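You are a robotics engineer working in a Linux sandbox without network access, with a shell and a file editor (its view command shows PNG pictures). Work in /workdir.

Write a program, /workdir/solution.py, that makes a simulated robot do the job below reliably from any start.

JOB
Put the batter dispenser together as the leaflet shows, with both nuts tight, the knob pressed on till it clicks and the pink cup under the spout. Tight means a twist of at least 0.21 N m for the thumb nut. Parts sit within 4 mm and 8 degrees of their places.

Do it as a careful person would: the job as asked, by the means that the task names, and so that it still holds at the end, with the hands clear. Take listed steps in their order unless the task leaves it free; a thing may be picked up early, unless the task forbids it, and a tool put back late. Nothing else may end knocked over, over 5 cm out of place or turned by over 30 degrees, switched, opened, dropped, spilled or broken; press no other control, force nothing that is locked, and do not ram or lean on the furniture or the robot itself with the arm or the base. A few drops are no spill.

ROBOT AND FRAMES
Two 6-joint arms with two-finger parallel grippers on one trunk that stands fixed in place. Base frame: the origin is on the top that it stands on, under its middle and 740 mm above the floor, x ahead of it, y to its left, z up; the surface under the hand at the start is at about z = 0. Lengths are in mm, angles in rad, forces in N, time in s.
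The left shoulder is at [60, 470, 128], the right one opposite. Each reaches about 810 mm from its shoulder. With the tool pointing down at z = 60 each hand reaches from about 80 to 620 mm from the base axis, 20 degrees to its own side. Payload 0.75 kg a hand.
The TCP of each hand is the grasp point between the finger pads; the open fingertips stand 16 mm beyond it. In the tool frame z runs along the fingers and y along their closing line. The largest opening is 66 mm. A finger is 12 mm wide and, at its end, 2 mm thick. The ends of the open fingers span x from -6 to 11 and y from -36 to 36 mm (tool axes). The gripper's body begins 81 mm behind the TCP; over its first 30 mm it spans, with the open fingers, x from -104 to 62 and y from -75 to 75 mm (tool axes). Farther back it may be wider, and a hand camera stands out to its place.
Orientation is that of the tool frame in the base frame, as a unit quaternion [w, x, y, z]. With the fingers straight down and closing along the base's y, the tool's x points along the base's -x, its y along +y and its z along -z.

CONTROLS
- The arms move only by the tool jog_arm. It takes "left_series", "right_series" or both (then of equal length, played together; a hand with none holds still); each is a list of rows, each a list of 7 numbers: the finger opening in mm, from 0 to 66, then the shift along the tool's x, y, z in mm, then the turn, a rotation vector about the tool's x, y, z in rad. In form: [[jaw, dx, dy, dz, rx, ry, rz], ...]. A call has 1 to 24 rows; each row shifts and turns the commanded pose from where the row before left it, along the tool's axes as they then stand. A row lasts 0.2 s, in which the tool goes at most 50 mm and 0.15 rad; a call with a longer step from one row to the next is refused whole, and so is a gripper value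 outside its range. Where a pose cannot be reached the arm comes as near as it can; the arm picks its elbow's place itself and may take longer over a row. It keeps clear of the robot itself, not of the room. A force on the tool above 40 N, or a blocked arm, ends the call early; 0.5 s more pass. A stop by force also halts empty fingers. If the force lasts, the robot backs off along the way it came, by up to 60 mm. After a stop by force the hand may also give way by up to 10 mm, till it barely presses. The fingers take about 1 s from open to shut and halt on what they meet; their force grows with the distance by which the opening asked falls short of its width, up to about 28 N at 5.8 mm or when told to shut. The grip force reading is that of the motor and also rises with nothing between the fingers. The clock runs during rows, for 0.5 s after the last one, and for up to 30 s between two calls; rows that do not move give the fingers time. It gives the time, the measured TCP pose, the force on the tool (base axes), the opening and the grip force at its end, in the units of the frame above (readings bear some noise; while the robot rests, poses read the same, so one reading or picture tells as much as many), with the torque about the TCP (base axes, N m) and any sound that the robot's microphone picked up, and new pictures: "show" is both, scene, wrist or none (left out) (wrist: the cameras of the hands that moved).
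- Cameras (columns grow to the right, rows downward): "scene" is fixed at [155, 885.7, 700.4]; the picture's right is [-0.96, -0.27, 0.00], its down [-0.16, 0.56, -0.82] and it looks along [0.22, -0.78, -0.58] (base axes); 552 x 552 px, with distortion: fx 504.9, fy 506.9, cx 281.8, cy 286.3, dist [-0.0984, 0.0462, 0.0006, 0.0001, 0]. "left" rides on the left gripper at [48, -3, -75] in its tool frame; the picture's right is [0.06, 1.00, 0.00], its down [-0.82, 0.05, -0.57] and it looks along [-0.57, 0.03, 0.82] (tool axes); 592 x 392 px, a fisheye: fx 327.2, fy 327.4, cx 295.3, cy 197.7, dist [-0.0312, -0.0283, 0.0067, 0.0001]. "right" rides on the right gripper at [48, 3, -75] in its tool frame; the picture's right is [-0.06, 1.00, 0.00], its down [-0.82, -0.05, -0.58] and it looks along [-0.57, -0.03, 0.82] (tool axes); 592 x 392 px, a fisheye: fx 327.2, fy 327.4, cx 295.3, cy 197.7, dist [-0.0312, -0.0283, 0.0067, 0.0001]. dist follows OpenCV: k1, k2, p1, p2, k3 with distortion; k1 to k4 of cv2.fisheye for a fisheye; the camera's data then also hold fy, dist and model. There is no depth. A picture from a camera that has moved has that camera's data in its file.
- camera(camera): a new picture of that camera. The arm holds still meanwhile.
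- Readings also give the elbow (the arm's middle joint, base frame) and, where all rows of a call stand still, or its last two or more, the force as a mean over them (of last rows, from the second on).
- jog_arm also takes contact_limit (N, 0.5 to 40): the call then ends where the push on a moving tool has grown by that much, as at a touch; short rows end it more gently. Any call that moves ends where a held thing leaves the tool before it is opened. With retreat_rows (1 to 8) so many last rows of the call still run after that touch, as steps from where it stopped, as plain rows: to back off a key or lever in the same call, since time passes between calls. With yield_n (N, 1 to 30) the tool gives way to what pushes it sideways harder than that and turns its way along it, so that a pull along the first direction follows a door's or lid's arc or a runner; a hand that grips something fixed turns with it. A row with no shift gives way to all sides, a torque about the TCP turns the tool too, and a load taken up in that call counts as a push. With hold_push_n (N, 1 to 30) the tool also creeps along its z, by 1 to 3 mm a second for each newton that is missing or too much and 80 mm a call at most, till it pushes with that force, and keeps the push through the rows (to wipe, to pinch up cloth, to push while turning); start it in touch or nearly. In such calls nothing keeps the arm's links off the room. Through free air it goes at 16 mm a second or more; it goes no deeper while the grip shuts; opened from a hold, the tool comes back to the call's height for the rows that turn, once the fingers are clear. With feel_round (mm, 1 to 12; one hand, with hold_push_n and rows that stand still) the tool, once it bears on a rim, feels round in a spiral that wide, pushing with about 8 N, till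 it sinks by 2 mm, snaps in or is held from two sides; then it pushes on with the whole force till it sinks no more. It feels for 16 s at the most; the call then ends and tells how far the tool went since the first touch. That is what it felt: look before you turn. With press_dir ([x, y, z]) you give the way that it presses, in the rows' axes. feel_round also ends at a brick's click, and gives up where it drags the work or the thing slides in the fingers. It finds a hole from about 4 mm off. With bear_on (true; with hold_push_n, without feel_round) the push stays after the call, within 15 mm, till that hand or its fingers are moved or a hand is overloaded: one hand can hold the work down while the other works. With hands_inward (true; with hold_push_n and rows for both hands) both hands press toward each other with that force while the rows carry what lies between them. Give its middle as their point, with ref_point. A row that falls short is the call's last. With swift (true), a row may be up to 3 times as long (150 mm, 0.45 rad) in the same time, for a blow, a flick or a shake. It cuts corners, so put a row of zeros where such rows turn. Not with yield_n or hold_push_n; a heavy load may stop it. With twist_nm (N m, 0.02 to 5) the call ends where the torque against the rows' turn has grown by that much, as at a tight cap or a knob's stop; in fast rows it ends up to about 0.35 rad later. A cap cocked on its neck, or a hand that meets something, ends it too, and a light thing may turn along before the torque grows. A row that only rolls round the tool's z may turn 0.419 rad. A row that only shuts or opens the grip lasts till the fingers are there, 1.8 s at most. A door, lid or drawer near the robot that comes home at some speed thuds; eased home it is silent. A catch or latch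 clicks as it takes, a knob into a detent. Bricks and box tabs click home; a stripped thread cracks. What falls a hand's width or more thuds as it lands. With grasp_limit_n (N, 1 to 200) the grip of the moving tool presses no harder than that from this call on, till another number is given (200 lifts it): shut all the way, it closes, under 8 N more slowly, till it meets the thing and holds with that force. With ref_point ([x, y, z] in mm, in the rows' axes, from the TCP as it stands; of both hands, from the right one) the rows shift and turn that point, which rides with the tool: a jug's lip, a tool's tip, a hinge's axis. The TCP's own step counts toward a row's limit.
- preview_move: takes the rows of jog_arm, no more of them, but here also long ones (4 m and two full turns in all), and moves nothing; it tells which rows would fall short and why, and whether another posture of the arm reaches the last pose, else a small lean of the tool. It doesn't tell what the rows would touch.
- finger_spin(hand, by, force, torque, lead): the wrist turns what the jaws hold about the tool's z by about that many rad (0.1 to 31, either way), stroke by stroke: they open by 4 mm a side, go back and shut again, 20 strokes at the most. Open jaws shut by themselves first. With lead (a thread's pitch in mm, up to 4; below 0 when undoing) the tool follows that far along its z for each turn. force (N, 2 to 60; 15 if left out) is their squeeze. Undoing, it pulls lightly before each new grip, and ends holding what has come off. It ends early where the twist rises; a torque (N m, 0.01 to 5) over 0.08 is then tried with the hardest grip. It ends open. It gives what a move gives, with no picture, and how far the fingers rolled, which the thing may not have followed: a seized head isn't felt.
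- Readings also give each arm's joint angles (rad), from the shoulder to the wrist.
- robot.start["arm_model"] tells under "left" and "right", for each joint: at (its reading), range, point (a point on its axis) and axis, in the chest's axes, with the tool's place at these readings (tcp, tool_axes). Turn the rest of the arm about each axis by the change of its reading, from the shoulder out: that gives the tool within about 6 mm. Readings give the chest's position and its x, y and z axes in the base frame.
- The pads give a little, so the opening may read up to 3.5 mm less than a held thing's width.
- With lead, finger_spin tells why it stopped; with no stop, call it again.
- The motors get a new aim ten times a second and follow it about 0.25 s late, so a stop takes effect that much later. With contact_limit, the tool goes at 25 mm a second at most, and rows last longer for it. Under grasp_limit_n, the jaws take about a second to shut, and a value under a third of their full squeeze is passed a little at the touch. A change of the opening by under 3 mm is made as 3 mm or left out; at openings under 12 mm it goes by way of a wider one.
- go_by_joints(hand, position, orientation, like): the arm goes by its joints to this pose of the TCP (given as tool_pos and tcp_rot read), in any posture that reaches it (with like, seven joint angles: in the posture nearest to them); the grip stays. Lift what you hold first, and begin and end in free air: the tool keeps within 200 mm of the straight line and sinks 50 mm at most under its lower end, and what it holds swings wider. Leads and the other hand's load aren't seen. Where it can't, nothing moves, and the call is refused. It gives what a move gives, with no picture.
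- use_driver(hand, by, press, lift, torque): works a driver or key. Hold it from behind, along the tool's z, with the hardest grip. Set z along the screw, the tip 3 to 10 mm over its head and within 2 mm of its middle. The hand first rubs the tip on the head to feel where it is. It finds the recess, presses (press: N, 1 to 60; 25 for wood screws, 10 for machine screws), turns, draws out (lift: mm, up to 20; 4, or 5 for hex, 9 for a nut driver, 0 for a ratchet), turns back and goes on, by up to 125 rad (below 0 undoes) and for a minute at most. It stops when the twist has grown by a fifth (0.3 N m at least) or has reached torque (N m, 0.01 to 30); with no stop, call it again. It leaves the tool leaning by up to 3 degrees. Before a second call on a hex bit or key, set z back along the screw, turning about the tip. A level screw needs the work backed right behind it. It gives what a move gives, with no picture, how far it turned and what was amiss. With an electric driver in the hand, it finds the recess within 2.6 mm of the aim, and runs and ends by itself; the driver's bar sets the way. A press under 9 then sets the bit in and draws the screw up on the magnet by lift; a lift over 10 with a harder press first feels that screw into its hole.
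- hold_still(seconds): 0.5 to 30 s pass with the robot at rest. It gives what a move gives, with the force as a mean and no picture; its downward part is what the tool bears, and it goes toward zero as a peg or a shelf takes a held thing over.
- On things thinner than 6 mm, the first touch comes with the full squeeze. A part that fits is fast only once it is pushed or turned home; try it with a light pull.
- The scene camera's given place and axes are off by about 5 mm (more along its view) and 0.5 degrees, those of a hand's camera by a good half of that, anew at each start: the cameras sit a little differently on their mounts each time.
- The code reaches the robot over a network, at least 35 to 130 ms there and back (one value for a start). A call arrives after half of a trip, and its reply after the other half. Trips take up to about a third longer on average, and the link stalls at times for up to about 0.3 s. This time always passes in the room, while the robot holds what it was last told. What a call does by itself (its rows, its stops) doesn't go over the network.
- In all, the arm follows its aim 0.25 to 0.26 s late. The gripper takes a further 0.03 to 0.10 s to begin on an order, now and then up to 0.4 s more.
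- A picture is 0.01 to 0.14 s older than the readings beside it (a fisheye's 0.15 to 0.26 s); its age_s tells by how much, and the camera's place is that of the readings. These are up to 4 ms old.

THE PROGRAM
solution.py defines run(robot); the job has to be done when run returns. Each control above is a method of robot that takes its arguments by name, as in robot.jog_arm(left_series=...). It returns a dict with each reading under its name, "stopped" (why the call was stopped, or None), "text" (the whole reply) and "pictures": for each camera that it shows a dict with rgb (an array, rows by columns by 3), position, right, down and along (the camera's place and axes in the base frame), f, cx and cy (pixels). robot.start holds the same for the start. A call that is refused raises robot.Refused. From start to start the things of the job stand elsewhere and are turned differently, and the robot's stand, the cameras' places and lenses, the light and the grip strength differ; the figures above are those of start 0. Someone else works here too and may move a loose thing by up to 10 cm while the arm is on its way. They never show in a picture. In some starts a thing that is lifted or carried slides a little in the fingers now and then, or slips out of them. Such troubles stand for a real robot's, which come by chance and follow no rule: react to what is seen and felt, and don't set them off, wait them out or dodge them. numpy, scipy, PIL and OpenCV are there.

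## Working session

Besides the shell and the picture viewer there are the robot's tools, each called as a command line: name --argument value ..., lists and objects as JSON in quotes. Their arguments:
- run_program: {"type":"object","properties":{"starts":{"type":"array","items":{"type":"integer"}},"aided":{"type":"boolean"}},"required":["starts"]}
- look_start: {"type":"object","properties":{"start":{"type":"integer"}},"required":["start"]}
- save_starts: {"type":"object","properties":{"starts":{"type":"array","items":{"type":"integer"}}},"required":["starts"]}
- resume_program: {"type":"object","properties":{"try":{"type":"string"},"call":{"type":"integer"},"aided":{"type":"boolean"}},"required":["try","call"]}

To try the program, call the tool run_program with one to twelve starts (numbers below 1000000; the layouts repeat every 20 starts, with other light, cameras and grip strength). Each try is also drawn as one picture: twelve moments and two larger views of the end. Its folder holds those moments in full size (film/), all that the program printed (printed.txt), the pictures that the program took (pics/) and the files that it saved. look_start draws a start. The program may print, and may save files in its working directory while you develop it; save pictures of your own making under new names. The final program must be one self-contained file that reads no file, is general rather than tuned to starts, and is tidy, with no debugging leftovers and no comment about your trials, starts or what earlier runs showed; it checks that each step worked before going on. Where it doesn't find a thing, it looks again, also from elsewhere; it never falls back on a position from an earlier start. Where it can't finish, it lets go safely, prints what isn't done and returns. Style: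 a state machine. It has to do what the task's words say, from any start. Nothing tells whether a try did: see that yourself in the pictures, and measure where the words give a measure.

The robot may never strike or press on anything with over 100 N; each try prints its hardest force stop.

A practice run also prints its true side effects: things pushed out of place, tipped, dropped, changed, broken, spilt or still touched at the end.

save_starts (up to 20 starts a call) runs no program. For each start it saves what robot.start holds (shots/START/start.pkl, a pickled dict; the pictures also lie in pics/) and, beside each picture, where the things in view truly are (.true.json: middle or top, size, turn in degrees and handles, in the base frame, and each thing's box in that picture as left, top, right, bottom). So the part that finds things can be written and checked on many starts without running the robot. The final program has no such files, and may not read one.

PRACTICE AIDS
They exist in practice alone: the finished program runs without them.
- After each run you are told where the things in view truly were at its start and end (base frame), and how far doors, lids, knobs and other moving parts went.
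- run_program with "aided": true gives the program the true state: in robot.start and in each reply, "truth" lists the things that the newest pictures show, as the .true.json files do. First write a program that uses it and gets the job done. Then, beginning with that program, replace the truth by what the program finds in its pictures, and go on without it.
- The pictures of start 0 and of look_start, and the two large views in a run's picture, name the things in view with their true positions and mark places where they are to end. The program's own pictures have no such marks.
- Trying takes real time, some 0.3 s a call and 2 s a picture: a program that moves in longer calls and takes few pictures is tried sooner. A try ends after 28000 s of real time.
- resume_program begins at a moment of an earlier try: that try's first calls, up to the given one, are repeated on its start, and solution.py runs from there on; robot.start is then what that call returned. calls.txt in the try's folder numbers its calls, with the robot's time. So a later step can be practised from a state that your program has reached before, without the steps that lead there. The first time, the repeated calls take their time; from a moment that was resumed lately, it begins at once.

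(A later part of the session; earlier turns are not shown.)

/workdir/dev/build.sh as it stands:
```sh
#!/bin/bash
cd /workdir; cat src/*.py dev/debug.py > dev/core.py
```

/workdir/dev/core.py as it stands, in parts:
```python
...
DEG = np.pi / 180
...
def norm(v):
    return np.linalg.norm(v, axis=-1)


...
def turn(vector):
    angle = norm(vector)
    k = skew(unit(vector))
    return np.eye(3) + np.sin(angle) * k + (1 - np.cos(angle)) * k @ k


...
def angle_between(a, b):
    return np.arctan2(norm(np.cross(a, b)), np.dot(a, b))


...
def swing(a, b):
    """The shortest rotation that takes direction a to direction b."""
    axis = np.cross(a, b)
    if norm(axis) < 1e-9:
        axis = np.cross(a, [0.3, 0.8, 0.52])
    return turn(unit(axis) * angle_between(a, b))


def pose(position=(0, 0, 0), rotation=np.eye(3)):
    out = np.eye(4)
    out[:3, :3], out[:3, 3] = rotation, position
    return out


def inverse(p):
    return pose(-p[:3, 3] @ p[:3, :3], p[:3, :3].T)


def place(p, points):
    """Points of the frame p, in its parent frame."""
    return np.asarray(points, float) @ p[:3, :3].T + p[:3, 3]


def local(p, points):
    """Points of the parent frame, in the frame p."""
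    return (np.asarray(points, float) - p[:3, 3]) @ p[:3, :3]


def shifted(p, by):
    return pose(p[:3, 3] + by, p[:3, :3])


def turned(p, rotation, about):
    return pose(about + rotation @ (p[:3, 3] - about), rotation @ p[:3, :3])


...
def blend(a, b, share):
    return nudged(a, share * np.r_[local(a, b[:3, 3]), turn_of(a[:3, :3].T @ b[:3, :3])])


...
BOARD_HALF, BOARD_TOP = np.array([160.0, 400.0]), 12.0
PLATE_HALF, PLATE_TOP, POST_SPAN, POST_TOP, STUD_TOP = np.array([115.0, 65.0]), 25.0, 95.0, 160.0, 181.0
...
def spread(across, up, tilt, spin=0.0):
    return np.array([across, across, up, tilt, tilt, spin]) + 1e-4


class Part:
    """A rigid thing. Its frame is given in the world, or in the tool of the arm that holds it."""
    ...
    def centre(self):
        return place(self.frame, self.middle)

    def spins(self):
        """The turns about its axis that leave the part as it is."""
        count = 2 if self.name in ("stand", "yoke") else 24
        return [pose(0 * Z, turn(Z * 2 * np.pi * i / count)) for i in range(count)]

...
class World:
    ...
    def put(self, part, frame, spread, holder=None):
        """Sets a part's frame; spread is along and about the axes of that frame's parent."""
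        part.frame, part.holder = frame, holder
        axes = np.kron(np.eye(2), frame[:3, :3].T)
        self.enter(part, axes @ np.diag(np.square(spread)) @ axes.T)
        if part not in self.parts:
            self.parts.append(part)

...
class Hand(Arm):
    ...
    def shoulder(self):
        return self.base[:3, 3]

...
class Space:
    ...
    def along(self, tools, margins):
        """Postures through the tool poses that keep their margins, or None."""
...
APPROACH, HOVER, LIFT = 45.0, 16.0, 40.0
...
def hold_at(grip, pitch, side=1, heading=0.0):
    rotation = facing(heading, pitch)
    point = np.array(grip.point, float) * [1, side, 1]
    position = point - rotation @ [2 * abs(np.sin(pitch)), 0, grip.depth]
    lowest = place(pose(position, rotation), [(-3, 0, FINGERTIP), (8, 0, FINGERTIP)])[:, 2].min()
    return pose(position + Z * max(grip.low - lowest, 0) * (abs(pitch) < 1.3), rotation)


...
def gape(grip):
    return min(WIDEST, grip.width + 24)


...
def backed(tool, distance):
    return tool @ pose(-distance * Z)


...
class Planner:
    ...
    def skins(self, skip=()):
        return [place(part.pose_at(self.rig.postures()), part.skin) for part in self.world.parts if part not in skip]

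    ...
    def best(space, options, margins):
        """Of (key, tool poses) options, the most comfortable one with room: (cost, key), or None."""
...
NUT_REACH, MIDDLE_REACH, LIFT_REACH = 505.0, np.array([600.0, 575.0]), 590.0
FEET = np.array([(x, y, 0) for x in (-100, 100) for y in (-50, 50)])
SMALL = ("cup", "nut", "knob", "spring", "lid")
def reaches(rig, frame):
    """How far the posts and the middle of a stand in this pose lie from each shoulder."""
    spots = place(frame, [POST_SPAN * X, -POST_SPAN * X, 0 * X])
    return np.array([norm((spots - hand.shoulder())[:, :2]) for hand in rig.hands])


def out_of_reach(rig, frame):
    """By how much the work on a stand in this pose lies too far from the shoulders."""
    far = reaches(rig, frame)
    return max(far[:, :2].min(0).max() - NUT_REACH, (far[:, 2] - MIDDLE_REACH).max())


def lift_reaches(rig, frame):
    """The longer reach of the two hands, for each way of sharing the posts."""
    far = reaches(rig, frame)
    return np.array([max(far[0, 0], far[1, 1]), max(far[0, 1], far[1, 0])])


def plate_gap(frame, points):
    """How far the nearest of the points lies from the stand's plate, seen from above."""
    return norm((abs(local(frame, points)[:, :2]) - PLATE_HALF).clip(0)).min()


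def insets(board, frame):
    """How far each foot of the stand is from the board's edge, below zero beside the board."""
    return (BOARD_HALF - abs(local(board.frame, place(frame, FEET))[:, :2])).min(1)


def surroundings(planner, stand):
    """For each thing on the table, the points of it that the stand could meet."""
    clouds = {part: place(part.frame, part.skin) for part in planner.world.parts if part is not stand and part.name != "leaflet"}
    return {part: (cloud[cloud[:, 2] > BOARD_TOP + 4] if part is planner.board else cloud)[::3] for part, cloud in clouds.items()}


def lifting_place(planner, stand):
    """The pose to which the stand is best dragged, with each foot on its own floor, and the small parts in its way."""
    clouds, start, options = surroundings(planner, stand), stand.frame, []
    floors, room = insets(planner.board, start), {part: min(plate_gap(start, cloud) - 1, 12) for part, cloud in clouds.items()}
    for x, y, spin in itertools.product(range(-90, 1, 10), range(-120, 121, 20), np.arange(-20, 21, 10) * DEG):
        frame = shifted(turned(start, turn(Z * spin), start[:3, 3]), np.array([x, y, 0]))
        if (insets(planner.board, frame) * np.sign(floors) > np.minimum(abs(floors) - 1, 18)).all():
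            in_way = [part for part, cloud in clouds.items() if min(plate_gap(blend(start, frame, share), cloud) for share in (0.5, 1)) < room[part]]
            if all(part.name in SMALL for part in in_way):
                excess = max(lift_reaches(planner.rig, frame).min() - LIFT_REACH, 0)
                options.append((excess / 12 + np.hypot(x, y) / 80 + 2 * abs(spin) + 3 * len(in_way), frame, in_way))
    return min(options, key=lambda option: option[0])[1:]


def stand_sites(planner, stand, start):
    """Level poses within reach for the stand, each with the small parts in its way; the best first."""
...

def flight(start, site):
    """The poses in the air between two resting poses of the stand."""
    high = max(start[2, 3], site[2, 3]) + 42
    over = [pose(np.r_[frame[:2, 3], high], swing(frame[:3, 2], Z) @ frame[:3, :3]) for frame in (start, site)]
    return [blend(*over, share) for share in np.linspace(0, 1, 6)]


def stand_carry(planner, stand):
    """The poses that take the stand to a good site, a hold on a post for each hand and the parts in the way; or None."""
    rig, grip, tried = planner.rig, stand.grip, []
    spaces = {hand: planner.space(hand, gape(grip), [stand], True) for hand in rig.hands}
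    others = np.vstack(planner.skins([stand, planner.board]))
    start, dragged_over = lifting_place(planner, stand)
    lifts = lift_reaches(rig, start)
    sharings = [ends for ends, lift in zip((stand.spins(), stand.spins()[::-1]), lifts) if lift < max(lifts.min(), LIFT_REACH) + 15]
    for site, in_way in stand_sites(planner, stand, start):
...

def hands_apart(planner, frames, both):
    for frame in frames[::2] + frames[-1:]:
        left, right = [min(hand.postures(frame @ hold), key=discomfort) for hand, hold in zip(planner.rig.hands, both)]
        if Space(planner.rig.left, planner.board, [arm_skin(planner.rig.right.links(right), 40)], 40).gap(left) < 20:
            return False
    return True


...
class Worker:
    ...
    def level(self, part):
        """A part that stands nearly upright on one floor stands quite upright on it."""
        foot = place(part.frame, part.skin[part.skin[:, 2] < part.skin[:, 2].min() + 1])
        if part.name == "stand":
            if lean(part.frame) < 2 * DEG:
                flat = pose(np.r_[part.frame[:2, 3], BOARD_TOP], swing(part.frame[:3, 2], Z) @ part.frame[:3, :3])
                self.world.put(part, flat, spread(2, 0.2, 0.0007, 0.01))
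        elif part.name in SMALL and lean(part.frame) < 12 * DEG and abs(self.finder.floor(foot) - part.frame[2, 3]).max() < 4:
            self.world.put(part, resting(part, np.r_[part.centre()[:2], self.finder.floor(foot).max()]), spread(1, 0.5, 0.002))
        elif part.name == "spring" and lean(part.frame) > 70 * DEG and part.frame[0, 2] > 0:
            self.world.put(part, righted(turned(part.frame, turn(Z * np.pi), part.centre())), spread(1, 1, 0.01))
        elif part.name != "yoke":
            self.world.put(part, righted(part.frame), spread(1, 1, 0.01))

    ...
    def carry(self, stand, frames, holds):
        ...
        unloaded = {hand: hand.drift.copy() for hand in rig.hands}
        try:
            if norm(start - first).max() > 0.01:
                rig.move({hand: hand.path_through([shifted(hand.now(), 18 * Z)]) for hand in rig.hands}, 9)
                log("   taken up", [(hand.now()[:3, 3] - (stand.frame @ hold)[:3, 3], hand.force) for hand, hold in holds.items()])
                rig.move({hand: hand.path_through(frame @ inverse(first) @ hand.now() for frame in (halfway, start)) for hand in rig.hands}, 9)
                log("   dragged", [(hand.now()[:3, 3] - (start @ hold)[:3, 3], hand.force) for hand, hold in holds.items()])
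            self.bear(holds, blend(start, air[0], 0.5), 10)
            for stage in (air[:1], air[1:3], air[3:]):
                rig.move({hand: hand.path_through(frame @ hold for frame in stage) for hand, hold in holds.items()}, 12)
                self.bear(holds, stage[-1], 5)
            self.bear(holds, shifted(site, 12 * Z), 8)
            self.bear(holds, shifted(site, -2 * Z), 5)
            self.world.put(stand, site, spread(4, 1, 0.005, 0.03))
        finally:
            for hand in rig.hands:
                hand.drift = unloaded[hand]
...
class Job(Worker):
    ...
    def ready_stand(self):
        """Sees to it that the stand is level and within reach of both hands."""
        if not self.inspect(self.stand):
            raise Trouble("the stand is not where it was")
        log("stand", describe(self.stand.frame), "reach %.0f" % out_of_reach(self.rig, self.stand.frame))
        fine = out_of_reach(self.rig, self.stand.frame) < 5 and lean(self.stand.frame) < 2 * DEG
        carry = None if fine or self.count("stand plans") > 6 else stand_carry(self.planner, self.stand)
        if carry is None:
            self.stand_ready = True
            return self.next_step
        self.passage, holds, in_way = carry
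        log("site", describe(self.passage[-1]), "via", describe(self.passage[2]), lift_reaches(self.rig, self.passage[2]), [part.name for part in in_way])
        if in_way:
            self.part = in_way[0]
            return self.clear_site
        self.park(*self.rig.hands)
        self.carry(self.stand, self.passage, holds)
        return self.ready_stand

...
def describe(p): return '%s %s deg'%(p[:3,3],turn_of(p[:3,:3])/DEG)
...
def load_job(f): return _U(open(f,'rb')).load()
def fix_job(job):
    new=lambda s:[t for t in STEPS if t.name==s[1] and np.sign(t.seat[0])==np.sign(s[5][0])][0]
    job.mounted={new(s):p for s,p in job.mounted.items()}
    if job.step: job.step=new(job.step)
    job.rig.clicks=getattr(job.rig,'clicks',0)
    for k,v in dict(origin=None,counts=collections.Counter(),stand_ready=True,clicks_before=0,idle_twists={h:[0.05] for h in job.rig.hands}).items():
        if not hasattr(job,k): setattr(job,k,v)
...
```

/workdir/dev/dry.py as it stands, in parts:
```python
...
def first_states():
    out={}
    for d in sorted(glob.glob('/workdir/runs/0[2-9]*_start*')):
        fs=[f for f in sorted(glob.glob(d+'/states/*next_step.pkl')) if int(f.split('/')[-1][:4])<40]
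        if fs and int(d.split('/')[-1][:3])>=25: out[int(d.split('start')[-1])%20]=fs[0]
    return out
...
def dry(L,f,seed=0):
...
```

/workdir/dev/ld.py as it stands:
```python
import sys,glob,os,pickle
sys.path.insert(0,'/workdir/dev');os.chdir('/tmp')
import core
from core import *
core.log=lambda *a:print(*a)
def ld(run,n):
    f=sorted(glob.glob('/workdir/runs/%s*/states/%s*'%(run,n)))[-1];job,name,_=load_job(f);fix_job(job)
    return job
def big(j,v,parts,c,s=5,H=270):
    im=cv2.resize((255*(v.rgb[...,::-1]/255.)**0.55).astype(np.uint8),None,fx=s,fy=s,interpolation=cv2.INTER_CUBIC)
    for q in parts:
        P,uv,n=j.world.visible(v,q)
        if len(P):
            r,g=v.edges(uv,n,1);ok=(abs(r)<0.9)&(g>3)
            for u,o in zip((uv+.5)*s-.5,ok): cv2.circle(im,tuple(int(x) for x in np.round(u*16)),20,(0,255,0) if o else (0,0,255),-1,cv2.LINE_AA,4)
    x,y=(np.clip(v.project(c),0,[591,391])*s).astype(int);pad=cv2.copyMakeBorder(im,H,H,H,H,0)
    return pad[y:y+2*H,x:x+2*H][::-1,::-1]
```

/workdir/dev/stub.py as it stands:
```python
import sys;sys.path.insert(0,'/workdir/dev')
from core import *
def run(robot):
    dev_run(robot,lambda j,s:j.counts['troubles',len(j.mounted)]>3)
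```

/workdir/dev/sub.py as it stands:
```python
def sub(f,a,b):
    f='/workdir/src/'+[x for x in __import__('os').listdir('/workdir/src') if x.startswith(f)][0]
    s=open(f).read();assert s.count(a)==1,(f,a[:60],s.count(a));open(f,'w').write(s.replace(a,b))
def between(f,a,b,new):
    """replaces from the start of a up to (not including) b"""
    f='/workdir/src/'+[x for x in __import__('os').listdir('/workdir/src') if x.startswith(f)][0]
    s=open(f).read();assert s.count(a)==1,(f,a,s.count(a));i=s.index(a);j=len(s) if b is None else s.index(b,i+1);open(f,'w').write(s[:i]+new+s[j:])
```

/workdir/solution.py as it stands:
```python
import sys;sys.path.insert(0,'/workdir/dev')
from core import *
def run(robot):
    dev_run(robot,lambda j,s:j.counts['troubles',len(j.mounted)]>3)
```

```bash
cd /workdir; cat > /tmp/e.py <<'E'
exec(open('/workdir/dev/sub.py').read())
between('82','def lift_reaches(','def plate_gap','')
between('82','def lifting_place(','def flight','''def lifting_place(planner, clouds, start):
    """The pose to which the stand is best dragged, each foot on its own floor: (cost, pose, small parts in the way)."""
    floors, options = insets(planner.board, start), []
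    room = {part: min(plate_gap(start, cloud) - 1, 12) for part, cloud in clouds.items()}
    for x, y, spin in itertools.product(range(-90, 1, 10), range(-120, 121, 20), np.arange(-30, 31, 10) * DEG):
        frame = shifted(turned(start, turn(Z * spin), start[:3, 3]), np.array([x, y, 0]))
        if (insets(planner.board, frame) * np.sign(floors) > np.minimum(abs(floors) - 1, 16)).all():
            in_way = [part for part, cloud in clouds.items() if min(plate_gap(blend(start, frame, share), cloud) for share in (0.5, 1)) < room[part]]
            if all(part.name in SMALL for part in in_way):
                excess = max(reaches(planner.rig, frame).diagonal().max() - LIFT_REACH, 0)
                options.append(((excess / 18) ** 2 + np.hypot(x, y) / 80 + 2 * abs(spin) + 3 * len(in_way), frame, in_way))
    return min(options, key=lambda option: option[0])


def stand_sites(planner, clouds):
    """Level poses within reach for the stand, its first post on the left: (cost, pose, small parts in the way) each."""
    for x, y, heading in itertools.product(range(180, 420, 12), range(-120, 121, 12), np.arange(0, 181, 10) * DEG):
        site = pose((x, y, BOARD_TOP), turn(Z * heading))
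        inset, reach = insets(planner.board, site).min(), out_of_reach(planner.rig, site)
        if inset > 0 and reach < -5:
            gaps = {part: plate_gap(site, cloud) for part, cloud in clouds.items()}
            in_way = [part for part, gap in gaps.items() if gap < 12]
            if all(part.name in SMALL for part in in_way):
                room = min(gap for part, gap in gaps.items() if part not in in_way and part is not planner.board)
                yield 3.5 * len(in_way) + max(45 - room, 0) / 15 + max(reach + 30, 0) / 30 + max(18 - inset, 0) / 10, site, in_way


''')
between('82','def stand_carry(','def hands_apart','''def passages(planner, stand):
    """Ways for the stand to a good site, the best first: its poses, with the left hand's post first, and the small parts in the way."""
    clouds, options = surroundings(planner, stand), []
    sites, others = list(stand_sites(planner, clouds)), np.vstack(planner.skins([stand, planner.board]))[::2]
    for first in (stand.frame @ spin for spin in stand.spins()):
        drag, start, dragged_over = lifting_place(planner, clouds, first)
        for cost, site, in_way in sites:
            cost += drag + norm(site[:3, 3] - start[:3, 3]) / 200 + angle_between(site[:3, 0], start[:3, 0])
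            options.append((cost, [first, blend(first, start, 0.5), start], site, dragged_over + in_way))
    given = []
    for _, drag, site, in_way in sorted(options, key=lambda option: option[0]):
        if not any(drag[0] is first and norm(site[:3, 3] - old[:3, 3]) + 100 * norm(site[:3, 0] - old[:3, 0]) < 25 for first, old in given):
            air = flight(drag[-1], site)
            swept = np.vstack([local(frame, others) for frame in air])
            if not ((abs(swept[:, :2]) < PLATE_HALF + 15).all(1) & (swept[:, 2] > -4)).any():
                given.append((drag[0], site))
                yield drag + air + [site], in_way


def stand_carry(planner, stand):
    """The best passage for the stand that has a hold on a post for each hand: (poses, holds, parts in the way), or None."""
    hands, grip = planner.rig.hands, stand.grip
    spaces = [planner.space(hand, gape(grip), [stand], True) for hand in hands]
    holds = [hold_at(grip, pitch * DEG, 1, heading * DEG) for pitch in grip.pitches for heading in range(45, 316, 15)]
    for frames, in_way in itertools.islice(passages(planner, stand), 60):
        choice = []
        for space, end in zip(spaces, stand.spins()):
            tools = [(end @ hold, [frame @ end @ hold for frame in frames]) for hold in holds]
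            choice.append(planner.best(space, [(hold, [backed(way[0], APPROACH)] + way + [backed(way[-1], APPROACH)]) for hold, way in tools], 10))
        if all(choice) and hands_apart(planner, frames, [hold for _, hold in choice]):
            flip = inverse(frames[0]) @ stand.frame
            return [frame @ flip for frame in frames], {hand: flip @ hold for hand, (_, hold) in zip(hands, choice)}, in_way
    return None


''')
sub('90','lift_reaches(self.rig, self.passage[2])','reaches(self.rig, self.passage[2])[:, :2].ravel()')
E
python3 /tmp/e.py; dev/build.sh; cat > /tmp/a.py <<'E'
exec(open('/workdir/dev/dry.py').read().split("if __name__")[0])
F=first_states()
for L in [int(x) for x in sys.argv[1].split(',')]:
    j,name,_=load_job(F[L]);fix_job(j);t=time.time()
    for p in j.stock+[j.board]:
        q=Part(p.name);p.grip,p.solids,p.skin=q.grip,q.solids,q.skin
    r=stand_carry(j.planner,j.stand)
    if r is None: print(L,'none',time.time()-t);continue
    fr,holds,w=r
    print(L,'%.0fs'%(time.time()-t),describe(fr[0]),'via',describe(fr[2]),'site',describe(fr[-1]),[p.name for p in w],[(round(norm(((fr[2]@h)[:3,3]-k.shoulder())[:2])),round(angle_between(h[:3,2],-Z)/DEG)) for k,h in holds.items()])
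E
export OMP_NUM_THREADS=1; python3 /tmp/a.py 1,8,13,3 & python3 /tmp/a.py 2,9,7,4; wait
```

```text
1 2s [516.3 -96.6   8.3] [ 0.1  3.6 -2.4] deg via [486.3 -76.6   8.3] [  1.1   3.5 -32.3] deg site [348. -36.  12.] [  0.   0. -60.] deg ['nut', 'spring'] [(615, 45), (616, 35)]
8 none 1.905301809310913
13 1s [ 460.9 -127.1    8.1] [-0.1  3.3  4.3] deg via [460.9 -87.1   8.1] [  0.5   3.2 -15.7] deg site [324. -48.  12.] [  0.  -0. -50.] deg ['cup'] [(624, 45), (616, 25)]
3 2s [383.6  62.7  12.2] [ -0.   -0.  161.8] deg via [353.6   2.7  12.2] [ -0.   -0.  161.8] deg site [276.  24.  12.] [-0. -0. 90.] deg [] [(484, 25), (589, 35)]
2 3s [287.  102.9   7.5] [-0.2 -3.8 -1.5] deg via [287.  102.9   7.5] [-0.2 -3.8 -1.5] deg site [276.  24.  12.] [-0. -0. 90.] deg ['cup'] [(485, 25), (591, 25)]
9 3s [ 272.5 -101.2    7.8] [ 0.1 -3.6  6.4] deg via [ 272.5 -101.2    7.8] [ 0.1 -3.6  6.4] deg site [264.  24.  12.] [  0.   0. -90.] deg [] [(592, 25), (482, 25)]
7 3s [240.6  16.5   7. ] [ 0.4 -3.9 10.5] deg via [240.6  16.5   7. ] [ 0.4 -3.9 10.5] deg site [288.  12.  12.] [-0. -0. 80.] deg [] [(513, 25), (477, 25)]
4 2s [461.7  36.5  12.2] [-0.  -0.  87.8] deg via [461.7  36.5  12.2] [-0.  -0.  87.8] deg site [324. -24.  12.] [ 0.  0. 90.] deg ['cup'] [(529, 25), (575, 25)]
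```

```bash
cd /workdir; cat > /tmp/b.py <<'E'
exec(open('/workdir/dev/dry.py').read().split("if __name__")[0])
F=first_states()
j,name,_=load_job(F[8]);fix_job(j);P=j.planner;stand=j.stand;grip=stand.grip
print([(p.name,p.centre().round()) for p in j.stock])
hands=j.rig.hands
spaces=[P.space(hand,gape(grip),[stand],True) for hand in hands]
holds=[(pitch,heading,hold_at(grip,pitch*DEG,1,heading*DEG)) for pitch in grip.pitches for heading in range(0,360,15)]
for i,(fr,w) in enumerate(itertools.islice(passages(P,stand),60)):
  if i%12==0:
    print(describe(fr[0]),describe(fr[2]),describe(fr[-1]),[p.name for p in w])
    for sp,end in zip(spaces,stand.spins()):
        print([sum(sp.along([f@end@h],10) is not None for _,_,h in holds) for f in fr],[(a,b) for a,b,h in holds if sp.along([f@end@h for f in fr],10)])
E
export OMP_NUM_THREADS=1; python3 /tmp/b.py
```

```text
[('stand', array([500.,   6., 104.])), ('leaflet', array([701., 336.,  93.])), ('lid', array([ 236., -296.,   25.])), ('yoke', array([358., 311.,  28.])), ('funnel', array([ 450., -320.,   80.])), ('cup', array([262., -27.,  27.])), ('knob', array([366., 118.,  25.])), ('rod', array([ 469., -162.,  107.])), ('nut', array([417., 214.,  21.])), ('nut', array([225., 145.,  19.])), ('spring', array([ 200., -200.,   12.]))]
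```

```bash
cd /workdir; cat > /tmp/b.py <<'E'
exec(open('/workdir/dev/dry.py').read().split("if __name__")[0])
F=first_states()
j,name,_=load_job(F[8]);fix_job(j);P=j.planner;stand=j.stand;grip=stand.grip
cl=surroundings(P,stand);S=list(stand_sites(P,cl));print(len(S))
for first in (stand.frame@s for s in stand.spins()):
    c,st,w=lifting_place(P,cl,first);print(c,describe(st),[p.name for p in w],reaches(j.rig,st).diagonal())
    for f in flight(st,S[0][1]):
        print([p.name for p in j.world.parts if p is not stand and p is not j.board for q in [local(f,place(p.frame,p.skin))] if ((abs(q[:,:2])<PLATE_HALF+15).all(1)&(q[:,2]>-4)).any()])
E
export OMP_NUM_THREADS=1; python3 /tmp/b.py
```

```text
202
5.771427271999199 [484.8  65.5   8.2] [-0.9  3.3 25.8] deg [] [627.4 599.3]
['leaflet']
[]
[]
[]
[]
[]
6.070861221790128 [474.8 -54.5   8.2] [  4.6  -0.8 155.8] deg [] [587. 627.]
[]
['rod']
['rod']
[]
[]
[]
```

```bash
cd /workdir; cat > /tmp/e.py <<'E'
exec(open('/workdir/dev/sub.py').read())
between('82','def surroundings(','def stand_sites','''def surroundings(planner, stand):
    """For each thing on the table, the points of it that the stand could meet."""
    clouds = {part: place(part.frame, part.skin) for part in planner.world.parts if part is not stand}
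    clouds[planner.board] = clouds[planner.board][clouds[planner.board][:, 2] > BOARD_TOP + 4]
    return {part: cloud[cloud[:, 2] < 120][::3] for part, cloud in clouds.items()}


def drags(planner, clouds, first):
    """Poses to which the stand can be dragged, each foot on its own floor: (cost, pose, small parts in the way) each."""
    floors = insets(planner.board, first)
    room = {part: min(plate_gap(first, cloud) - 1, 16) for part, cloud in clouds.items()}
    for x, y, spin in itertools.product(range(-90, 1, 10), range(-120, 121, 20), np.arange(-30, 31, 10) * DEG):
        frame = shifted(turned(first, turn(Z * spin), first[:3, 3]), np.array([x, y, 0]))
        if (insets(planner.board, frame) * np.sign(floors) > np.minimum(abs(floors) - 1, 16)).all():
            in_way = [part for part, cloud in clouds.items() if min(plate_gap(blend(first, frame, share), cloud) for share in (0.5, 1)) < room[part]]
            if all(part.name in SMALL for part in in_way):
                excess = max(reaches(planner.rig, frame).diagonal().max() - LIFT_REACH, 0)
                yield (excess / 18) ** 2 + np.hypot(x, y) / 80 + 2 * abs(spin) + 3 * len(in_way), frame, in_way


''')
between('82','def flight(','def stand_carry','''def flight(start, site, delay):
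    """The poses in the air between two resting poses of the stand; with a delay, it turns late."""
    high = max(start[2, 3], site[2, 3]) + 42
    over = [pose(np.r_[frame[:2, 3], high], swing(frame[:3, 2], Z) @ frame[:3, :3]) for frame in (start, site)]
    return [pose(blend(*over, share)[:3, 3], blend(*over, share ** (1 + delay))[:3, :3]) for share in np.linspace(0, 1, 7)]


def passages(planner, stand):
    """Ways for the stand to a good site, the best first: its poses, with the left hand's post first, and the small parts in the way."""
    clouds, options, given = surroundings(planner, stand), [], []
    sites, others = list(stand_sites(planner, clouds)), np.vstack(list(clouds.values()))
    for first in (stand.frame @ spin for spin in stand.spins()):
        for drag, start, dragged_over in sorted(drags(planner, clouds, first), key=lambda option: option[0])[:4]:
            for cost, site, in_way in sites:
                cost += drag + norm(site[:3, 3] - start[:3, 3]) / 200 + angle_between(site[:3, 0], start[:3, 0])
                options.append((cost, first, start, site, dragged_over + in_way))
    for (_, first, start, site, in_way), delay in itertools.product(sorted(options, key=lambda option: option[0]), (0, 1)):
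        marks = place(np.array([start, site]), 100 * X).ravel(), place(np.array([start, site]), -100 * X).ravel()
        if all(norm(np.ravel(marks) - old) > 45 for old in given):
            air = flight(start, site, delay)
            swept = np.vstack([local(frame, others) for frame in air])
            if not ((abs(swept[:, :2]) < PLATE_HALF + 14).all(1) & (swept[:, 2] > -4)).any():
                given.append(np.ravel(marks))
                yield [first, blend(first, start, 0.5), start] + air + [site], in_way


''')
sub('82','''        marks = place(np.array([start, site]), 100 * X).ravel(), place(np.array([start, site]), -100 * X).ravel()
        if all(norm(np.ravel(marks) - old) > 45 for old in given):''','''        marks = np.ravel([place(frame, FEET[::3]) for frame in (start, site)])
        if all(norm(marks - old) > 45 for old in given):''')
sub('82','given.append(np.ravel(marks))','given.append(marks)')
sub('86','(air[:1], air[1:3], air[3:])','(air[:1], air[1:4], air[4:])')
E
python3 /tmp/e.py; dev/build.sh; export OMP_NUM_THREADS=1; python3 /tmp/a.py 1,8,13,3 & python3 /tmp/a.py 2,9,7,4; wait
```

```text
1 2s [516.3 -96.6   8.3] [ 0.1  3.6 -2.4] deg via [486.3 -76.6   8.3] [  1.1   3.5 -32.3] deg site [348. -36.  12.] [  0.   0. -60.] deg ['nut', 'spring'] [(615, 45), (616, 35)]
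8 4s [494.8   5.5   8.2] [-0.3  3.4  5.8] deg via [454.8  25.5   8.2] [-0.3  3.4  5.8] deg site [288. -36.  12.] [ 0.  0. 80.] deg ['cup'] [(662, 45), (577, 25)]
13 1s [ 460.9 -127.1    8.1] [-0.1  3.3  4.3] deg via [460.9 -87.1   8.1] [  0.5   3.2 -15.7] deg site [324. -48.  12.] [  0.  -0. -50.] deg ['cup'] [(624, 45), (616, 25)]
3 2s [383.6  62.7  12.2] [ -0.   -0.  161.8] deg via [343.6  22.7  12.2] [ -0.   -0.  161.8] deg site [276.  24.  12.] [-0. -0. 90.] deg [] [(462, 25), (598, 35)]
2 3s [287.  102.9   7.5] [-0.2 -3.8 -1.5] deg via [287.  102.9   7.5] [-0.2 -3.8 -1.5] deg site [276.  24.  12.] [-0. -0. 90.] deg ['cup'] [(485, 25), (591, 25)]
9 4s [ 272.5 -101.2    7.8] [ 0.1 -3.6  6.4] deg via [ 272.5 -101.2    7.8] [ 0.1 -3.6  6.4] deg site [264.  24.  12.] [  0.   0. -90.] deg [] [(592, 25), (482, 25)]
7 3s [240.6  16.5   7. ] [ 0.4 -3.9 10.5] deg via [240.6  16.5   7. ] [ 0.4 -3.9 10.5] deg site [288.  12.  12.] [-0. -0. 80.] deg [] [(513, 25), (477, 25)]
4 3s [461.7  36.5  12.2] [-0.  -0.  87.8] deg via [461.7  36.5  12.2] [-0.  -0.  87.8] deg site [324. -24.  12.] [ 0.  0. 90.] deg ['cup'] [(529, 25), (575, 25)]
```

```bash
cd /workdir; cat > /tmp/e.py <<'E'
exec(open('/workdir/dev/sub.py').read())
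between('82','def drags(','def stand_sites','''def levelled(frame, height):
    return pose(np.r_[frame[:2, 3], height], swing(frame[:3, 2], Z) @ frame[:3, :3])


def drags(planner, clouds, first):
    """Poses to which the stand can be dragged, each foot on its own floor or all up on the board: (cost, pose, small parts in the way) each."""
    floors = insets(planner.board, first)
    room = {part: min(plate_gap(first, cloud) - 1, 16) for part, cloud in clouds.items()}
    for x, y, spin in itertools.product(range(-130, 1, 10), range(-120, 121, 20), np.arange(-30, 31, 10) * DEG):
        frame = shifted(turned(first, turn(Z * spin), first[:3, 3]), np.array([x, y, 0]))
        climbs = (insets(planner.board, frame) * np.sign(floors) < np.minimum(abs(floors) - 1, 16)).any()
        if not climbs or insets(planner.board, frame).min() > 8:
            frame = levelled(frame, BOARD_TOP) if climbs else frame
            in_way = [part for part, cloud in clouds.items() if min(plate_gap(blend(first, frame, share), cloud) for share in (0.5, 1)) < room[part]]
            if all(part.name in SMALL for part in in_way):
                excess = max(reaches(planner.rig, frame).diagonal().max() - LIFT_REACH, 0)
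                yield (excess / 18) ** 2 + np.hypot(x, y) / 80 + 2 * abs(spin) + 3 * len(in_way) + 3 * climbs, frame, in_way


''')
sub('82','''    high = max(start[2, 3], site[2, 3]) + 42
    over = [pose(np.r_[frame[:2, 3], high], swing(frame[:3, 2], Z) @ frame[:3, :3]) for frame in (start, site)]
''','''    over = [levelled(frame, BOARD_TOP + 42) for frame in (start, site)]
''')
sub('82','[:4]:','[:8]:')
sub('86','''                flat = pose(np.r_[part.frame[:2, 3], BOARD_TOP], swing(part.frame[:3, 2], Z) @ part.frame[:3, :3])
                self.world.put(part, flat, spread(2, 0.2, 0.0007, 0.01))''','''                self.world.put(part, levelled(part.frame, BOARD_TOP), spread(2, 0.2, 0.0007, 0.01))''')
E
python3 /tmp/e.py; dev/build.sh; export OMP_NUM_THREADS=1; python3 /tmp/a.py 1,8,13,3 & python3 /tmp/a.py 2,9,7,4; wait
```

```text
1 3s [516.3 -96.6   8.3] [ 0.1  3.6 -2.4] deg via [486.3 -76.6   8.3] [  1.1   3.5 -32.3] deg site [348. -36.  12.] [  0.   0. -60.] deg ['nut', 'spring'] [(615, 45), (616, 35)]
8 3s [494.8   5.5   8.2] [-0.3  3.4  5.8] deg via [404.8  45.5  12. ] [-0.   0.  15.8] deg site [288. -36.  12.] [ 0.  0. 80.] deg ['knob', 'cup'] [(593, 45), (552, 25)]
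13 3s [ 460.9 -127.1    8.1] [-0.1  3.3  4.3] deg via [460.9 -87.1   8.1] [  0.5   3.2 -15.7] deg site [324. -48.  12.] [  0.  -0. -50.] deg ['cup'] [(624, 45), (616, 25)]
3 3s [383.6  62.7  12.2] [ -0.   -0.  161.8] deg via [353.6  22.7  12.2] [ -0.   -0.  151.8] deg site [276.  24.  12.] [-0. -0. 90.] deg [] [(455, 25), (588, 35)]
2 4s [287.  102.9   7.5] [-0.2 -3.8 -1.5] deg via [287.  102.9   7.5] [-0.2 -3.8 -1.5] deg site [276.  24.  12.] [-0. -0. 90.] deg ['cup'] [(485, 25), (591, 25)]
9 4s [ 272.5 -101.2    7.8] [ 0.1 -3.6  6.4] deg via [ 272.5 -101.2    7.8] [ 0.1 -3.6  6.4] deg site [264.  24.  12.] [  0.   0. -90.] deg [] [(592, 25), (482, 25)]
7 4s [240.6  16.5   7. ] [ 0.4 -3.9 10.5] deg via [240.6  16.5   7. ] [ 0.4 -3.9 10.5] deg site [288.  12.  12.] [-0. -0. 80.] deg [] [(513, 25), (477, 25)]
4 4s [461.7  36.5  12.2] [-0.  -0.  87.8] deg via [461.7  36.5  12.2] [-0.  -0.  87.8] deg site [324. -24.  12.] [ 0.  0. 90.] deg ['cup'] [(529, 25), (575, 25)]
```

```bash
cd /workdir; cp dev/stub.py solution.py
```

```text
(no output)
```

run_program --starts '[81,88,92,93,99,87,80,90]' --aided true

```text
start 81: the program ran to its end; ended at 671 s after 339 calls; force stops 0; side effects: dispenser stand is still touched; picture: runs/033_start81/film.png
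truly, at the start (base frame, mm): dispenser stand middle [523.0, -98.0, 97.0], turned -3.0 degrees; small pink cup middle [243.0, -313.0, 27.0], turned 55.0 degrees; funnel yoke middle [351.0, 213.0, 28.0], turned 0.0 degrees; batter funnel middle [486.0, -364.0, 80.0], turned 130.0 degrees; valve rod middle [466.0, -257.0, 105.0], turned -90.0 degrees; valve spring middle [339.0, -93.0, 26.0], turned 65.0 degrees; funnel lid middle [256.0, -132.0, 27.0], turned -94.0 degrees; thumb nut middle [163.0, -16.0, 9.0], turned -113.0 degrees; thumb nut middle [431.0, 7.0, 21.0], turned 170.0 degrees; valve knob middle [307.0, 104.0, 25.0], turned 103.0 degrees; dispenser board middle [366.0, -72.0, 20.0], turned -90.0 degrees; dispenser leaflet middle [638.0, 228.0, 133.0], turned -90.0 degrees
truly, at the end (base frame, mm): dispenser stand middle [497.0, -78.0, 97.0], turned -35.0 degrees; small pink cup middle [243.0, -313.0, 27.0], turned 55.0 degrees; funnel yoke middle [351.0, 213.0, 28.0], turned 0.0 degrees; batter funnel middle [486.0, -364.0, 80.0], turned 130.0 degrees; valve rod middle [466.0, -257.0, 105.0], turned -90.0 degrees; valve spring middle [314.0, -197.0, 26.0], turned 64.0 degrees; funnel lid middle [256.0, -132.0, 27.0], turned -94.0 degrees; thumb nut middle [163.0, -16.0, 9.0], turned -113.0 degrees; thumb nut middle [468.0, 101.0, 21.0], turned -174.0 degrees; valve knob middle [307.0, 104.0, 25.0], turned 103.0 degrees; dispenser board middle [366.0, -72.0, 20.0], turned -90.0 degrees; dispenser leaflet middle [638.0, 228.0, 133.0], turned -90.0 degrees
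Trouble in ready_stand: the stand does not come along
Trouble in ready_stand: the stand does not come along
Trouble in ready_stand: a move was stopped: stopped in row 7 (left hand): the arm was blocked; the commanded pose is now the measured one
Trouble in ready_stand: a move was stopped: stopped in row 5 (right hand): the arm was blocked; the commanded pose is now the measured one

start 88: the program ran to its end; ended at 636 s after 305 calls; force stops 0; side effects: dispenser stand is still touched; picture: runs/033_start88/film.png
truly, at the start (base frame, mm): dispenser stand middle [495.0, 11.0, 97.0], turned -174.0 degrees; small pink cup middle [258.0, -24.0, 27.0], turned 142.0 degrees; funnel yoke middle [351.0, 313.0, 28.0], turned 0.0 degrees; batter funnel middle [448.0, -314.0, 80.0], turned -140.0 degrees; valve rod middle [466.0, -157.0, 105.0], turned -90.0 degrees; valve spring middle [198.0, -200.0, 14.0], turned -50.0 degrees; funnel lid middle [235.0, -292.0, 27.0], turned 116.0 degrees; thumb nut middle [220.0, 148.0, 21.0], turned -166.0 degrees; thumb nut middle [411.0, 217.0, 21.0], turned -155.0 degrees; valve knob middle [361.0, 121.0, 25.0], turned -29.0 degrees; dispenser board middle [366.0, 28.0, 20.0], turned -90.0 degrees
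truly, at the end (base frame, mm): dispenser stand middle [377.0, 63.0, 103.0], turned -175.0 degrees; small pink cup middle [265.0, -23.0, 33.0], turned 143.0 degrees; funnel yoke middle [346.0, 314.0, 28.0], turned 0.0 degrees; batter funnel middle [447.0, -312.0, 80.0], turned -139.0 degrees; valve rod middle [463.0, -155.0, 105.0], turned -90.0 degrees; valve spring middle [196.0, -200.0, 14.0], turned -50.0 degrees; funnel lid middle [233.0, -291.0, 27.0], turned 117.0 degrees; thumb nut middle [215.0, 149.0, 21.0], turned -166.0 degrees; thumb nut middle [406.0, 219.0, 21.0], turned -155.0 degrees; valve knob middle [337.0, 177.0, 25.0], turned -29.0 degrees; dispenser board middle [362.0, 30.0, 20.0], turned -90.0 degrees; dispenser leaflet middle [644.0, 342.0, 133.0], turned -91.0 degrees
Trouble in ready_stand: a move was stopped: stopped in row 5 (left hand): the arm was blocked; the commanded pose is now the measured one
Trouble in ready_stand: a move was stopped: stopped in row 5 (right hand): the arm was blocked; the commanded pose is now the measured one
Trouble in ready_stand: a move was stopped: stopped in row 5 (right hand): the arm was blocked; the commanded pose is now the measured one
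Trouble in ready_stand: the stand does not come along

start 92: the program ran to its end; ended at 471 s after 238 calls; force stops 0; side effects: none; picture: runs/033_start92/film.png
truly, at the start (base frame, mm): dispenser stand middle [510.0, -16.0, 97.0], turned 2.0 degrees; small pink cup middle [212.0, -40.0, 27.0], turned -7.0 degrees; funnel yoke middle [351.0, 313.0, 28.0], turned 0.0 degrees; batter funnel middle [428.0, -303.0, 80.0], turned -132.0 degrees; valve rod middle [466.0, -157.0, 105.0], turned -90.0 degrees; valve spring middle [300.0, -347.0, 26.0], turned -26.0 degrees; funnel lid middle [207.0, -298.0, 27.0], turned -169.0 degrees; thumb nut middle [179.0, 251.0, 9.0], turned 105.0 degrees; thumb nut middle [278.0, 200.0, 21.0], turned 45.0 degrees; valve knob middle [503.0, 248.0, 25.0], turned 54.0 degrees; dispenser board middle [366.0, 28.0, 20.0], turned -90.0 degrees
truly, at the end (base frame, mm): dispenser stand middle [510.0, -16.0, 97.0], turned 2.0 degrees; small pink cup middle [508.0, -17.0, 47.0], turned 57.0 degrees; funnel yoke middle [514.0, -15.0, 170.0], turned 3.0 degrees; batter funnel middle [428.0, -303.0, 80.0], turned -132.0 degrees; valve rod middle [466.0, -157.0, 105.0], turned -90.0 degrees; valve spring middle [300.0, -347.0, 26.0], turned -26.0 degrees; funnel lid middle [207.0, -298.0, 27.0], turned -169.0 degrees; thumb nut middle [179.0, 251.0, 9.0], turned 105.0 degrees; thumb nut middle [278.0, 200.0, 21.0], turned 45.0 degrees; valve knob middle [503.0, 248.0, 25.0], turned 54.0 degrees; dispenser board middle [366.0, 28.0, 20.0], turned -90.0 degrees; dispenser leaflet middle [638.0, 328.0, 133.0], turned -90.0 degrees
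Trouble in choose_grasp: there is no way to take the nut
Trouble in choose_grasp: there is no way to take the nut
Trouble in choose_grasp: there is no way to take the nut
Trouble in choose_grasp: there is no way to take the nut

start 93: the program ran to its end; ended at 594 s after 290 calls; force stops 0; side effects: dispenser stand is still touched; picture: runs/033_start93/film.png
truly, at the start (base frame, mm): dispenser stand middle [463.0, -128.0, 97.0], turned 4.0 degrees; small pink cup middle [254.0, -56.0, 27.0], turned -25.0 degrees; funnel yoke middle [348.0, 227.0, 28.0], turned -1.0 degrees; batter funnel middle [389.0, -397.0, 80.0], turned -106.0 degrees; valve rod middle [455.0, -245.0, 105.0], turned -91.0 degrees; valve spring middle [499.0, -273.0, 26.0], turned -164.0 degrees; funnel lid middle [198.0, -226.0, 27.0], turned -48.0 degrees; thumb nut middle [186.0, 207.0, 15.0], turned 3.0 degrees; thumb nut middle [354.0, 106.0, 21.0], turned -55.0 degrees; valve knob middle [481.0, 81.0, 25.0], turned -46.0 degrees; dispenser board middle [358.0, -59.0, 20.0], turned -91.0 degrees
truly, at the end (base frame, mm): dispenser stand middle [459.0, -91.0, 102.0], turned -17.0 degrees; funnel yoke middle [348.0, 227.0, 28.0], turned -1.0 degrees; batter funnel middle [389.0, -397.0, 80.0], turned -106.0 degrees; valve rod middle [454.0, -245.0, 105.0], turned -91.0 degrees; valve spring middle [499.0, -273.0, 26.0], turned -164.0 degrees; funnel lid middle [198.0, -226.0, 27.0], turned -48.0 degrees; thumb nut middle [186.0, 207.0, 15.0], turned 3.0 degrees; thumb nut middle [354.0, 106.0, 21.0], turned -55.0 degrees; valve knob middle [480.0, 81.0, 25.0], turned -46.0 degrees; dispenser board middle [358.0, -59.0, 20.0], turned -91.0 degrees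; dispenser leaflet middle [650.0, 280.0, 133.0], turned -90.0 degrees
Trouble in ready_stand: a move was stopped: stopped in row 5 (right hand): the arm was blocked; the commanded pose is now the measured one
Trouble in ready_stand: a move was stopped: stopped in row 5 (left hand): the arm was blocked; the commanded pose is now the measured one
Trouble in ready_stand: a move was stopped: stopped in row 6 (left hand): the arm was blocked; the commanded pose is now the measured one
Trouble in ready_stand: a move was stopped: stopped in row 5 (left hand): the arm was blocked; the commanded pose is now the measured one

start 99: the program ran to its end; ended at 542 s after 274 calls; force stops 0; side effects: dispenser stand is still touched; picture: runs/033_start99/film.png
truly, at the start (base frame, mm): dispenser stand middle [530.0, -47.0, 97.0], turned 171.0 degrees; small pink cup middle [228.0, -172.0, 27.0], turned -166.0 degrees; funnel yoke middle [351.0, 313.0, 28.0], turned 0.0 degrees; batter funnel middle [427.0, -331.0, 80.0], turned 93.0 degrees; valve rod middle [466.0, -157.0, 105.0], turned -90.0 degrees; valve spring middle [391.0, -251.0, 26.0], turned 21.0 degrees; funnel lid middle [227.0, -301.0, 27.0], turned 0.0 degrees; thumb nut middle [254.0, 117.0, 21.0], turned 122.0 degrees; thumb nut middle [497.0, 244.0, 21.0], turned 90.0 degrees; valve knob middle [366.0, 220.0, 25.0], turned 19.0 degrees; dispenser board middle [366.0, 28.0, 20.0], turned -90.0 degrees; dispenser leaflet middle [638.0, 328.0, 133.0], turned -90.0 degrees
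truly, at the end (base frame, mm): dispenser stand middle [375.0, 5.0, 109.0], turned 145.0 degrees; small pink cup middle [227.0, -171.0, 27.0], turned -166.0 degrees; funnel yoke middle [350.0, 313.0, 28.0], turned 0.0 degrees; batter funnel middle [425.0, -331.0, 80.0], turned 93.0 degrees; valve rod middle [465.0, -157.0, 105.0], turned -90.0 degrees; valve spring middle [390.0, -251.0, 26.0], turned 21.0 degrees; funnel lid middle [225.0, -300.0, 27.0], turned -1.0 degrees; thumb nut middle [253.0, 117.0, 21.0], turned 122.0 degrees; thumb nut middle [496.0, 244.0, 21.0], turned 90.0 degrees; valve knob middle [365.0, 220.0, 25.0], turned 19.0 degrees; dispenser board middle [365.0, 28.0, 20.0], turned -90.0 degrees; dispenser leaflet middle [638.0, 328.0, 133.0], turned -90.0 degrees
Trouble in ready_stand: a move was stopped: stopped in row 5 (right hand): the arm was blocked; the commanded pose is now the measured one
Trouble in ready_stand: a move was stopped: stopped in row 4 (right hand): the arm was blocked; the commanded pose is now the measured one
Trouble in ready_stand: a move was stopped: stopped in row 5 (right hand): the arm was blocked; the commanded pose is now the measured one
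Trouble in ready_stand: a move was stopped: stopped in row 5 (right hand): the arm was blocked; the commanded pose is now the measured one

start 87: the program ran to its end; ended at 1539 s after 853 calls; force stops 0; side effects: none; picture: runs/033_start87/film.png
truly, at the start (base frame, mm): dispenser stand middle [240.0, 15.0, 97.0], turned 10.0 degrees; small pink cup middle [478.0, -55.0, 27.0], turned 84.0 degrees; funnel yoke middle [351.0, 313.0, 28.0], turned 0.0 degrees; batter funnel middle [369.0, -257.0, 80.0], turned -160.0 degrees; valve rod middle [466.0, -157.0, 105.0], turned -90.0 degrees; valve spring middle [229.0, -162.0, 26.0], turned -19.0 degrees; funnel lid middle [219.0, -272.0, 27.0], turned -123.0 degrees; thumb nut middle [208.0, 206.0, 21.0], turned 63.0 degrees; thumb nut middle [448.0, 88.0, 21.0], turned -99.0 degrees; valve knob middle [589.0, 80.0, 13.0], turned 121.0 degrees; dispenser board middle [366.0, 28.0, 20.0], turned -90.0 degrees; dispenser leaflet middle [647.0, 343.0, 133.0], turned -91.0 degrees
truly, at the end (base frame, mm): dispenser stand middle [298.0, 14.0, 103.0], turned 80.0 degrees; small pink cup middle [298.0, 12.0, 53.0], turned 119.0 degrees; funnel yoke middle [298.0, 13.0, 176.0], turned -101.0 degrees; batter funnel middle [298.0, 14.0, 151.0], turned -125.0 degrees; valve rod middle [298.0, 13.0, 177.0], turned -61.0 degrees; funnel lid middle [299.0, 13.0, 226.0], turned 126.0 degrees; thumb nut middle [281.0, -80.0, 188.0], turned -136.0 degrees; thumb nut middle [315.0, 107.0, 188.0], turned -131.0 degrees; valve knob middle [298.0, 13.0, 273.0], turned 9.0 degrees; steamer cloth middle [472.0, -535.0, 27.0], its own corners [[395.0, -482.0, 3.0], [361.0, -587.0, 2.0], [506.0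, -607.0, 0.0], [500.0, -397.0, 47.0]], 25% lying open; dispenser leaflet middle [647.0, 343.0, 133.0], turned -91.0 degrees
Trouble in ready_stand: the stand does not come along
Trouble in next_step: the knob is not in sight
The dispenser is put together.

start 80: the program ran to its end; ended at 1338 s after 772 calls; force stops 0; side effects: none; picture: runs/033_start80/film.png
truly, at the start (base frame, mm): dispenser stand middle [322.0, 4.0, 103.0], turned 93.0 degrees; small pink cup middle [471.0, -59.0, 27.0], turned 132.0 degrees; funnel yoke middle [351.0, 313.0, 28.0], turned 0.0 degrees; batter funnel middle [162.0, -200.0, 40.0], turned -90.0 degrees; valve rod middle [466.0, -157.0, 105.0], turned -90.0 degrees; valve spring middle [431.0, -118.0, 26.0], turned 123.0 degrees; funnel lid middle [264.0, -330.0, 27.0], turned -40.0 degrees; thumb nut middle [196.0, 155.0, 14.0], turned 111.0 degrees; thumb nut middle [440.0, 85.0, 21.0], turned 120.0 degrees; valve knob middle [424.0, 220.0, 25.0], turned -105.0 degrees; dispenser board middle [366.0, 28.0, 20.0], turned -90.0 degrees; dispenser leaflet middle [646.0, 340.0, 133.0], turned -89.0 degrees
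truly, at the end (base frame, mm): dispenser stand middle [326.0, 3.0, 103.0], turned 91.0 degrees; small pink cup middle [326.0, 4.0, 53.0], turned -171.0 degrees; funnel yoke middle [326.0, 3.0, 176.0], turned -89.0 degrees; batter funnel middle [326.0, 3.0, 151.0], turned 133.0 degrees; valve rod middle [327.0, 3.0, 177.0], turned -84.0 degrees; funnel lid middle [327.0, 3.0, 226.0], turned -145.0 degrees; thumb nut middle [328.0, -92.0, 188.0], turned 161.0 degrees; thumb nut middle [324.0, 98.0, 188.0], turned 7.0 degrees; valve knob middle [328.0, 4.0, 273.0], turned -137.0 degrees; steamer cloth middle [473.0, -535.0, 27.0], its own corners [[395.0, -482.0, 3.0], [362.0, -587.0, 2.0], [506.0, -606.0, 0.0], [500.0, -397.0, 47.0]], 25% lying open; dispenser leaflet middle [646.0, 340.0, 133.0], turned -89.0 degrees
Trouble in insert: the yoke does not go on
Trouble in pick: the nut is not where it was
Trouble in insert: the funnel has slipped
The dispenser is put together.

start 90: the program ran to its end; ended at 1326 s after 735 calls; force stops 0; side effects: none; picture: runs/033_start90/film.png
truly, at the start (base frame, mm): dispenser stand middle [241.0, 48.0, 103.0], turned -96.0 degrees; small pink cup middle [406.0, -175.0, 27.0], turned 171.0 degrees; funnel yoke middle [351.0, 313.0, 28.0], turned 0.0 degrees; batter funnel middle [589.0, 5.0, 36.0], turned -98.0 degrees; valve rod middle [466.0, -157.0, 105.0], turned -90.0 degrees; valve spring middle [346.0, 50.0, 26.0], turned -52.0 degrees; funnel lid middle [473.0, -318.0, 27.0], turned -75.0 degrees; thumb nut middle [197.0, 216.0, 14.0], turned 69.0 degrees; thumb nut middle [404.0, 126.0, 21.0], turned 124.0 degrees; valve knob middle [459.0, 196.0, 25.0], turned -115.0 degrees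; dispenser board middle [366.0, 28.0, 20.0], turned -90.0 degrees; dispenser leaflet middle [642.0, 323.0, 133.0], turned -90.0 degrees
truly, at the end (base frame, mm): dispenser stand middle [244.0, 49.0, 103.0], turned -94.0 degrees; small pink cup middle [245.0, 50.0, 53.0], turned 151.0 degrees; funnel yoke middle [244.0, 49.0, 176.0], turned -94.0 degrees; batter funnel middle [245.0, 49.0, 151.0], turned -60.0 degrees; valve rod middle [245.0, 49.0, 177.0], turned -62.0 degrees; funnel lid middle [245.0, 48.0, 226.0], turned -18.0 degrees; thumb nut middle [251.0, 144.0, 188.0], turned -27.0 degrees; thumb nut middle [237.0, -46.0, 188.0], turned 112.0 degrees; valve knob middle [246.0, 48.0, 273.0], turned -148.0 degrees; steamer cloth middle [473.0, -535.0, 27.0], its own corners [[395.0, -482.0, 3.0], [362.0, -587.0, 2.0], [506.0, -606.0, 0.0], [500.0, -397.0, 47.0]], 25% lying open; dispenser leaflet middle [642.0, 323.0, 133.0], turned -90.0 degrees
The dispenser is put together.
```

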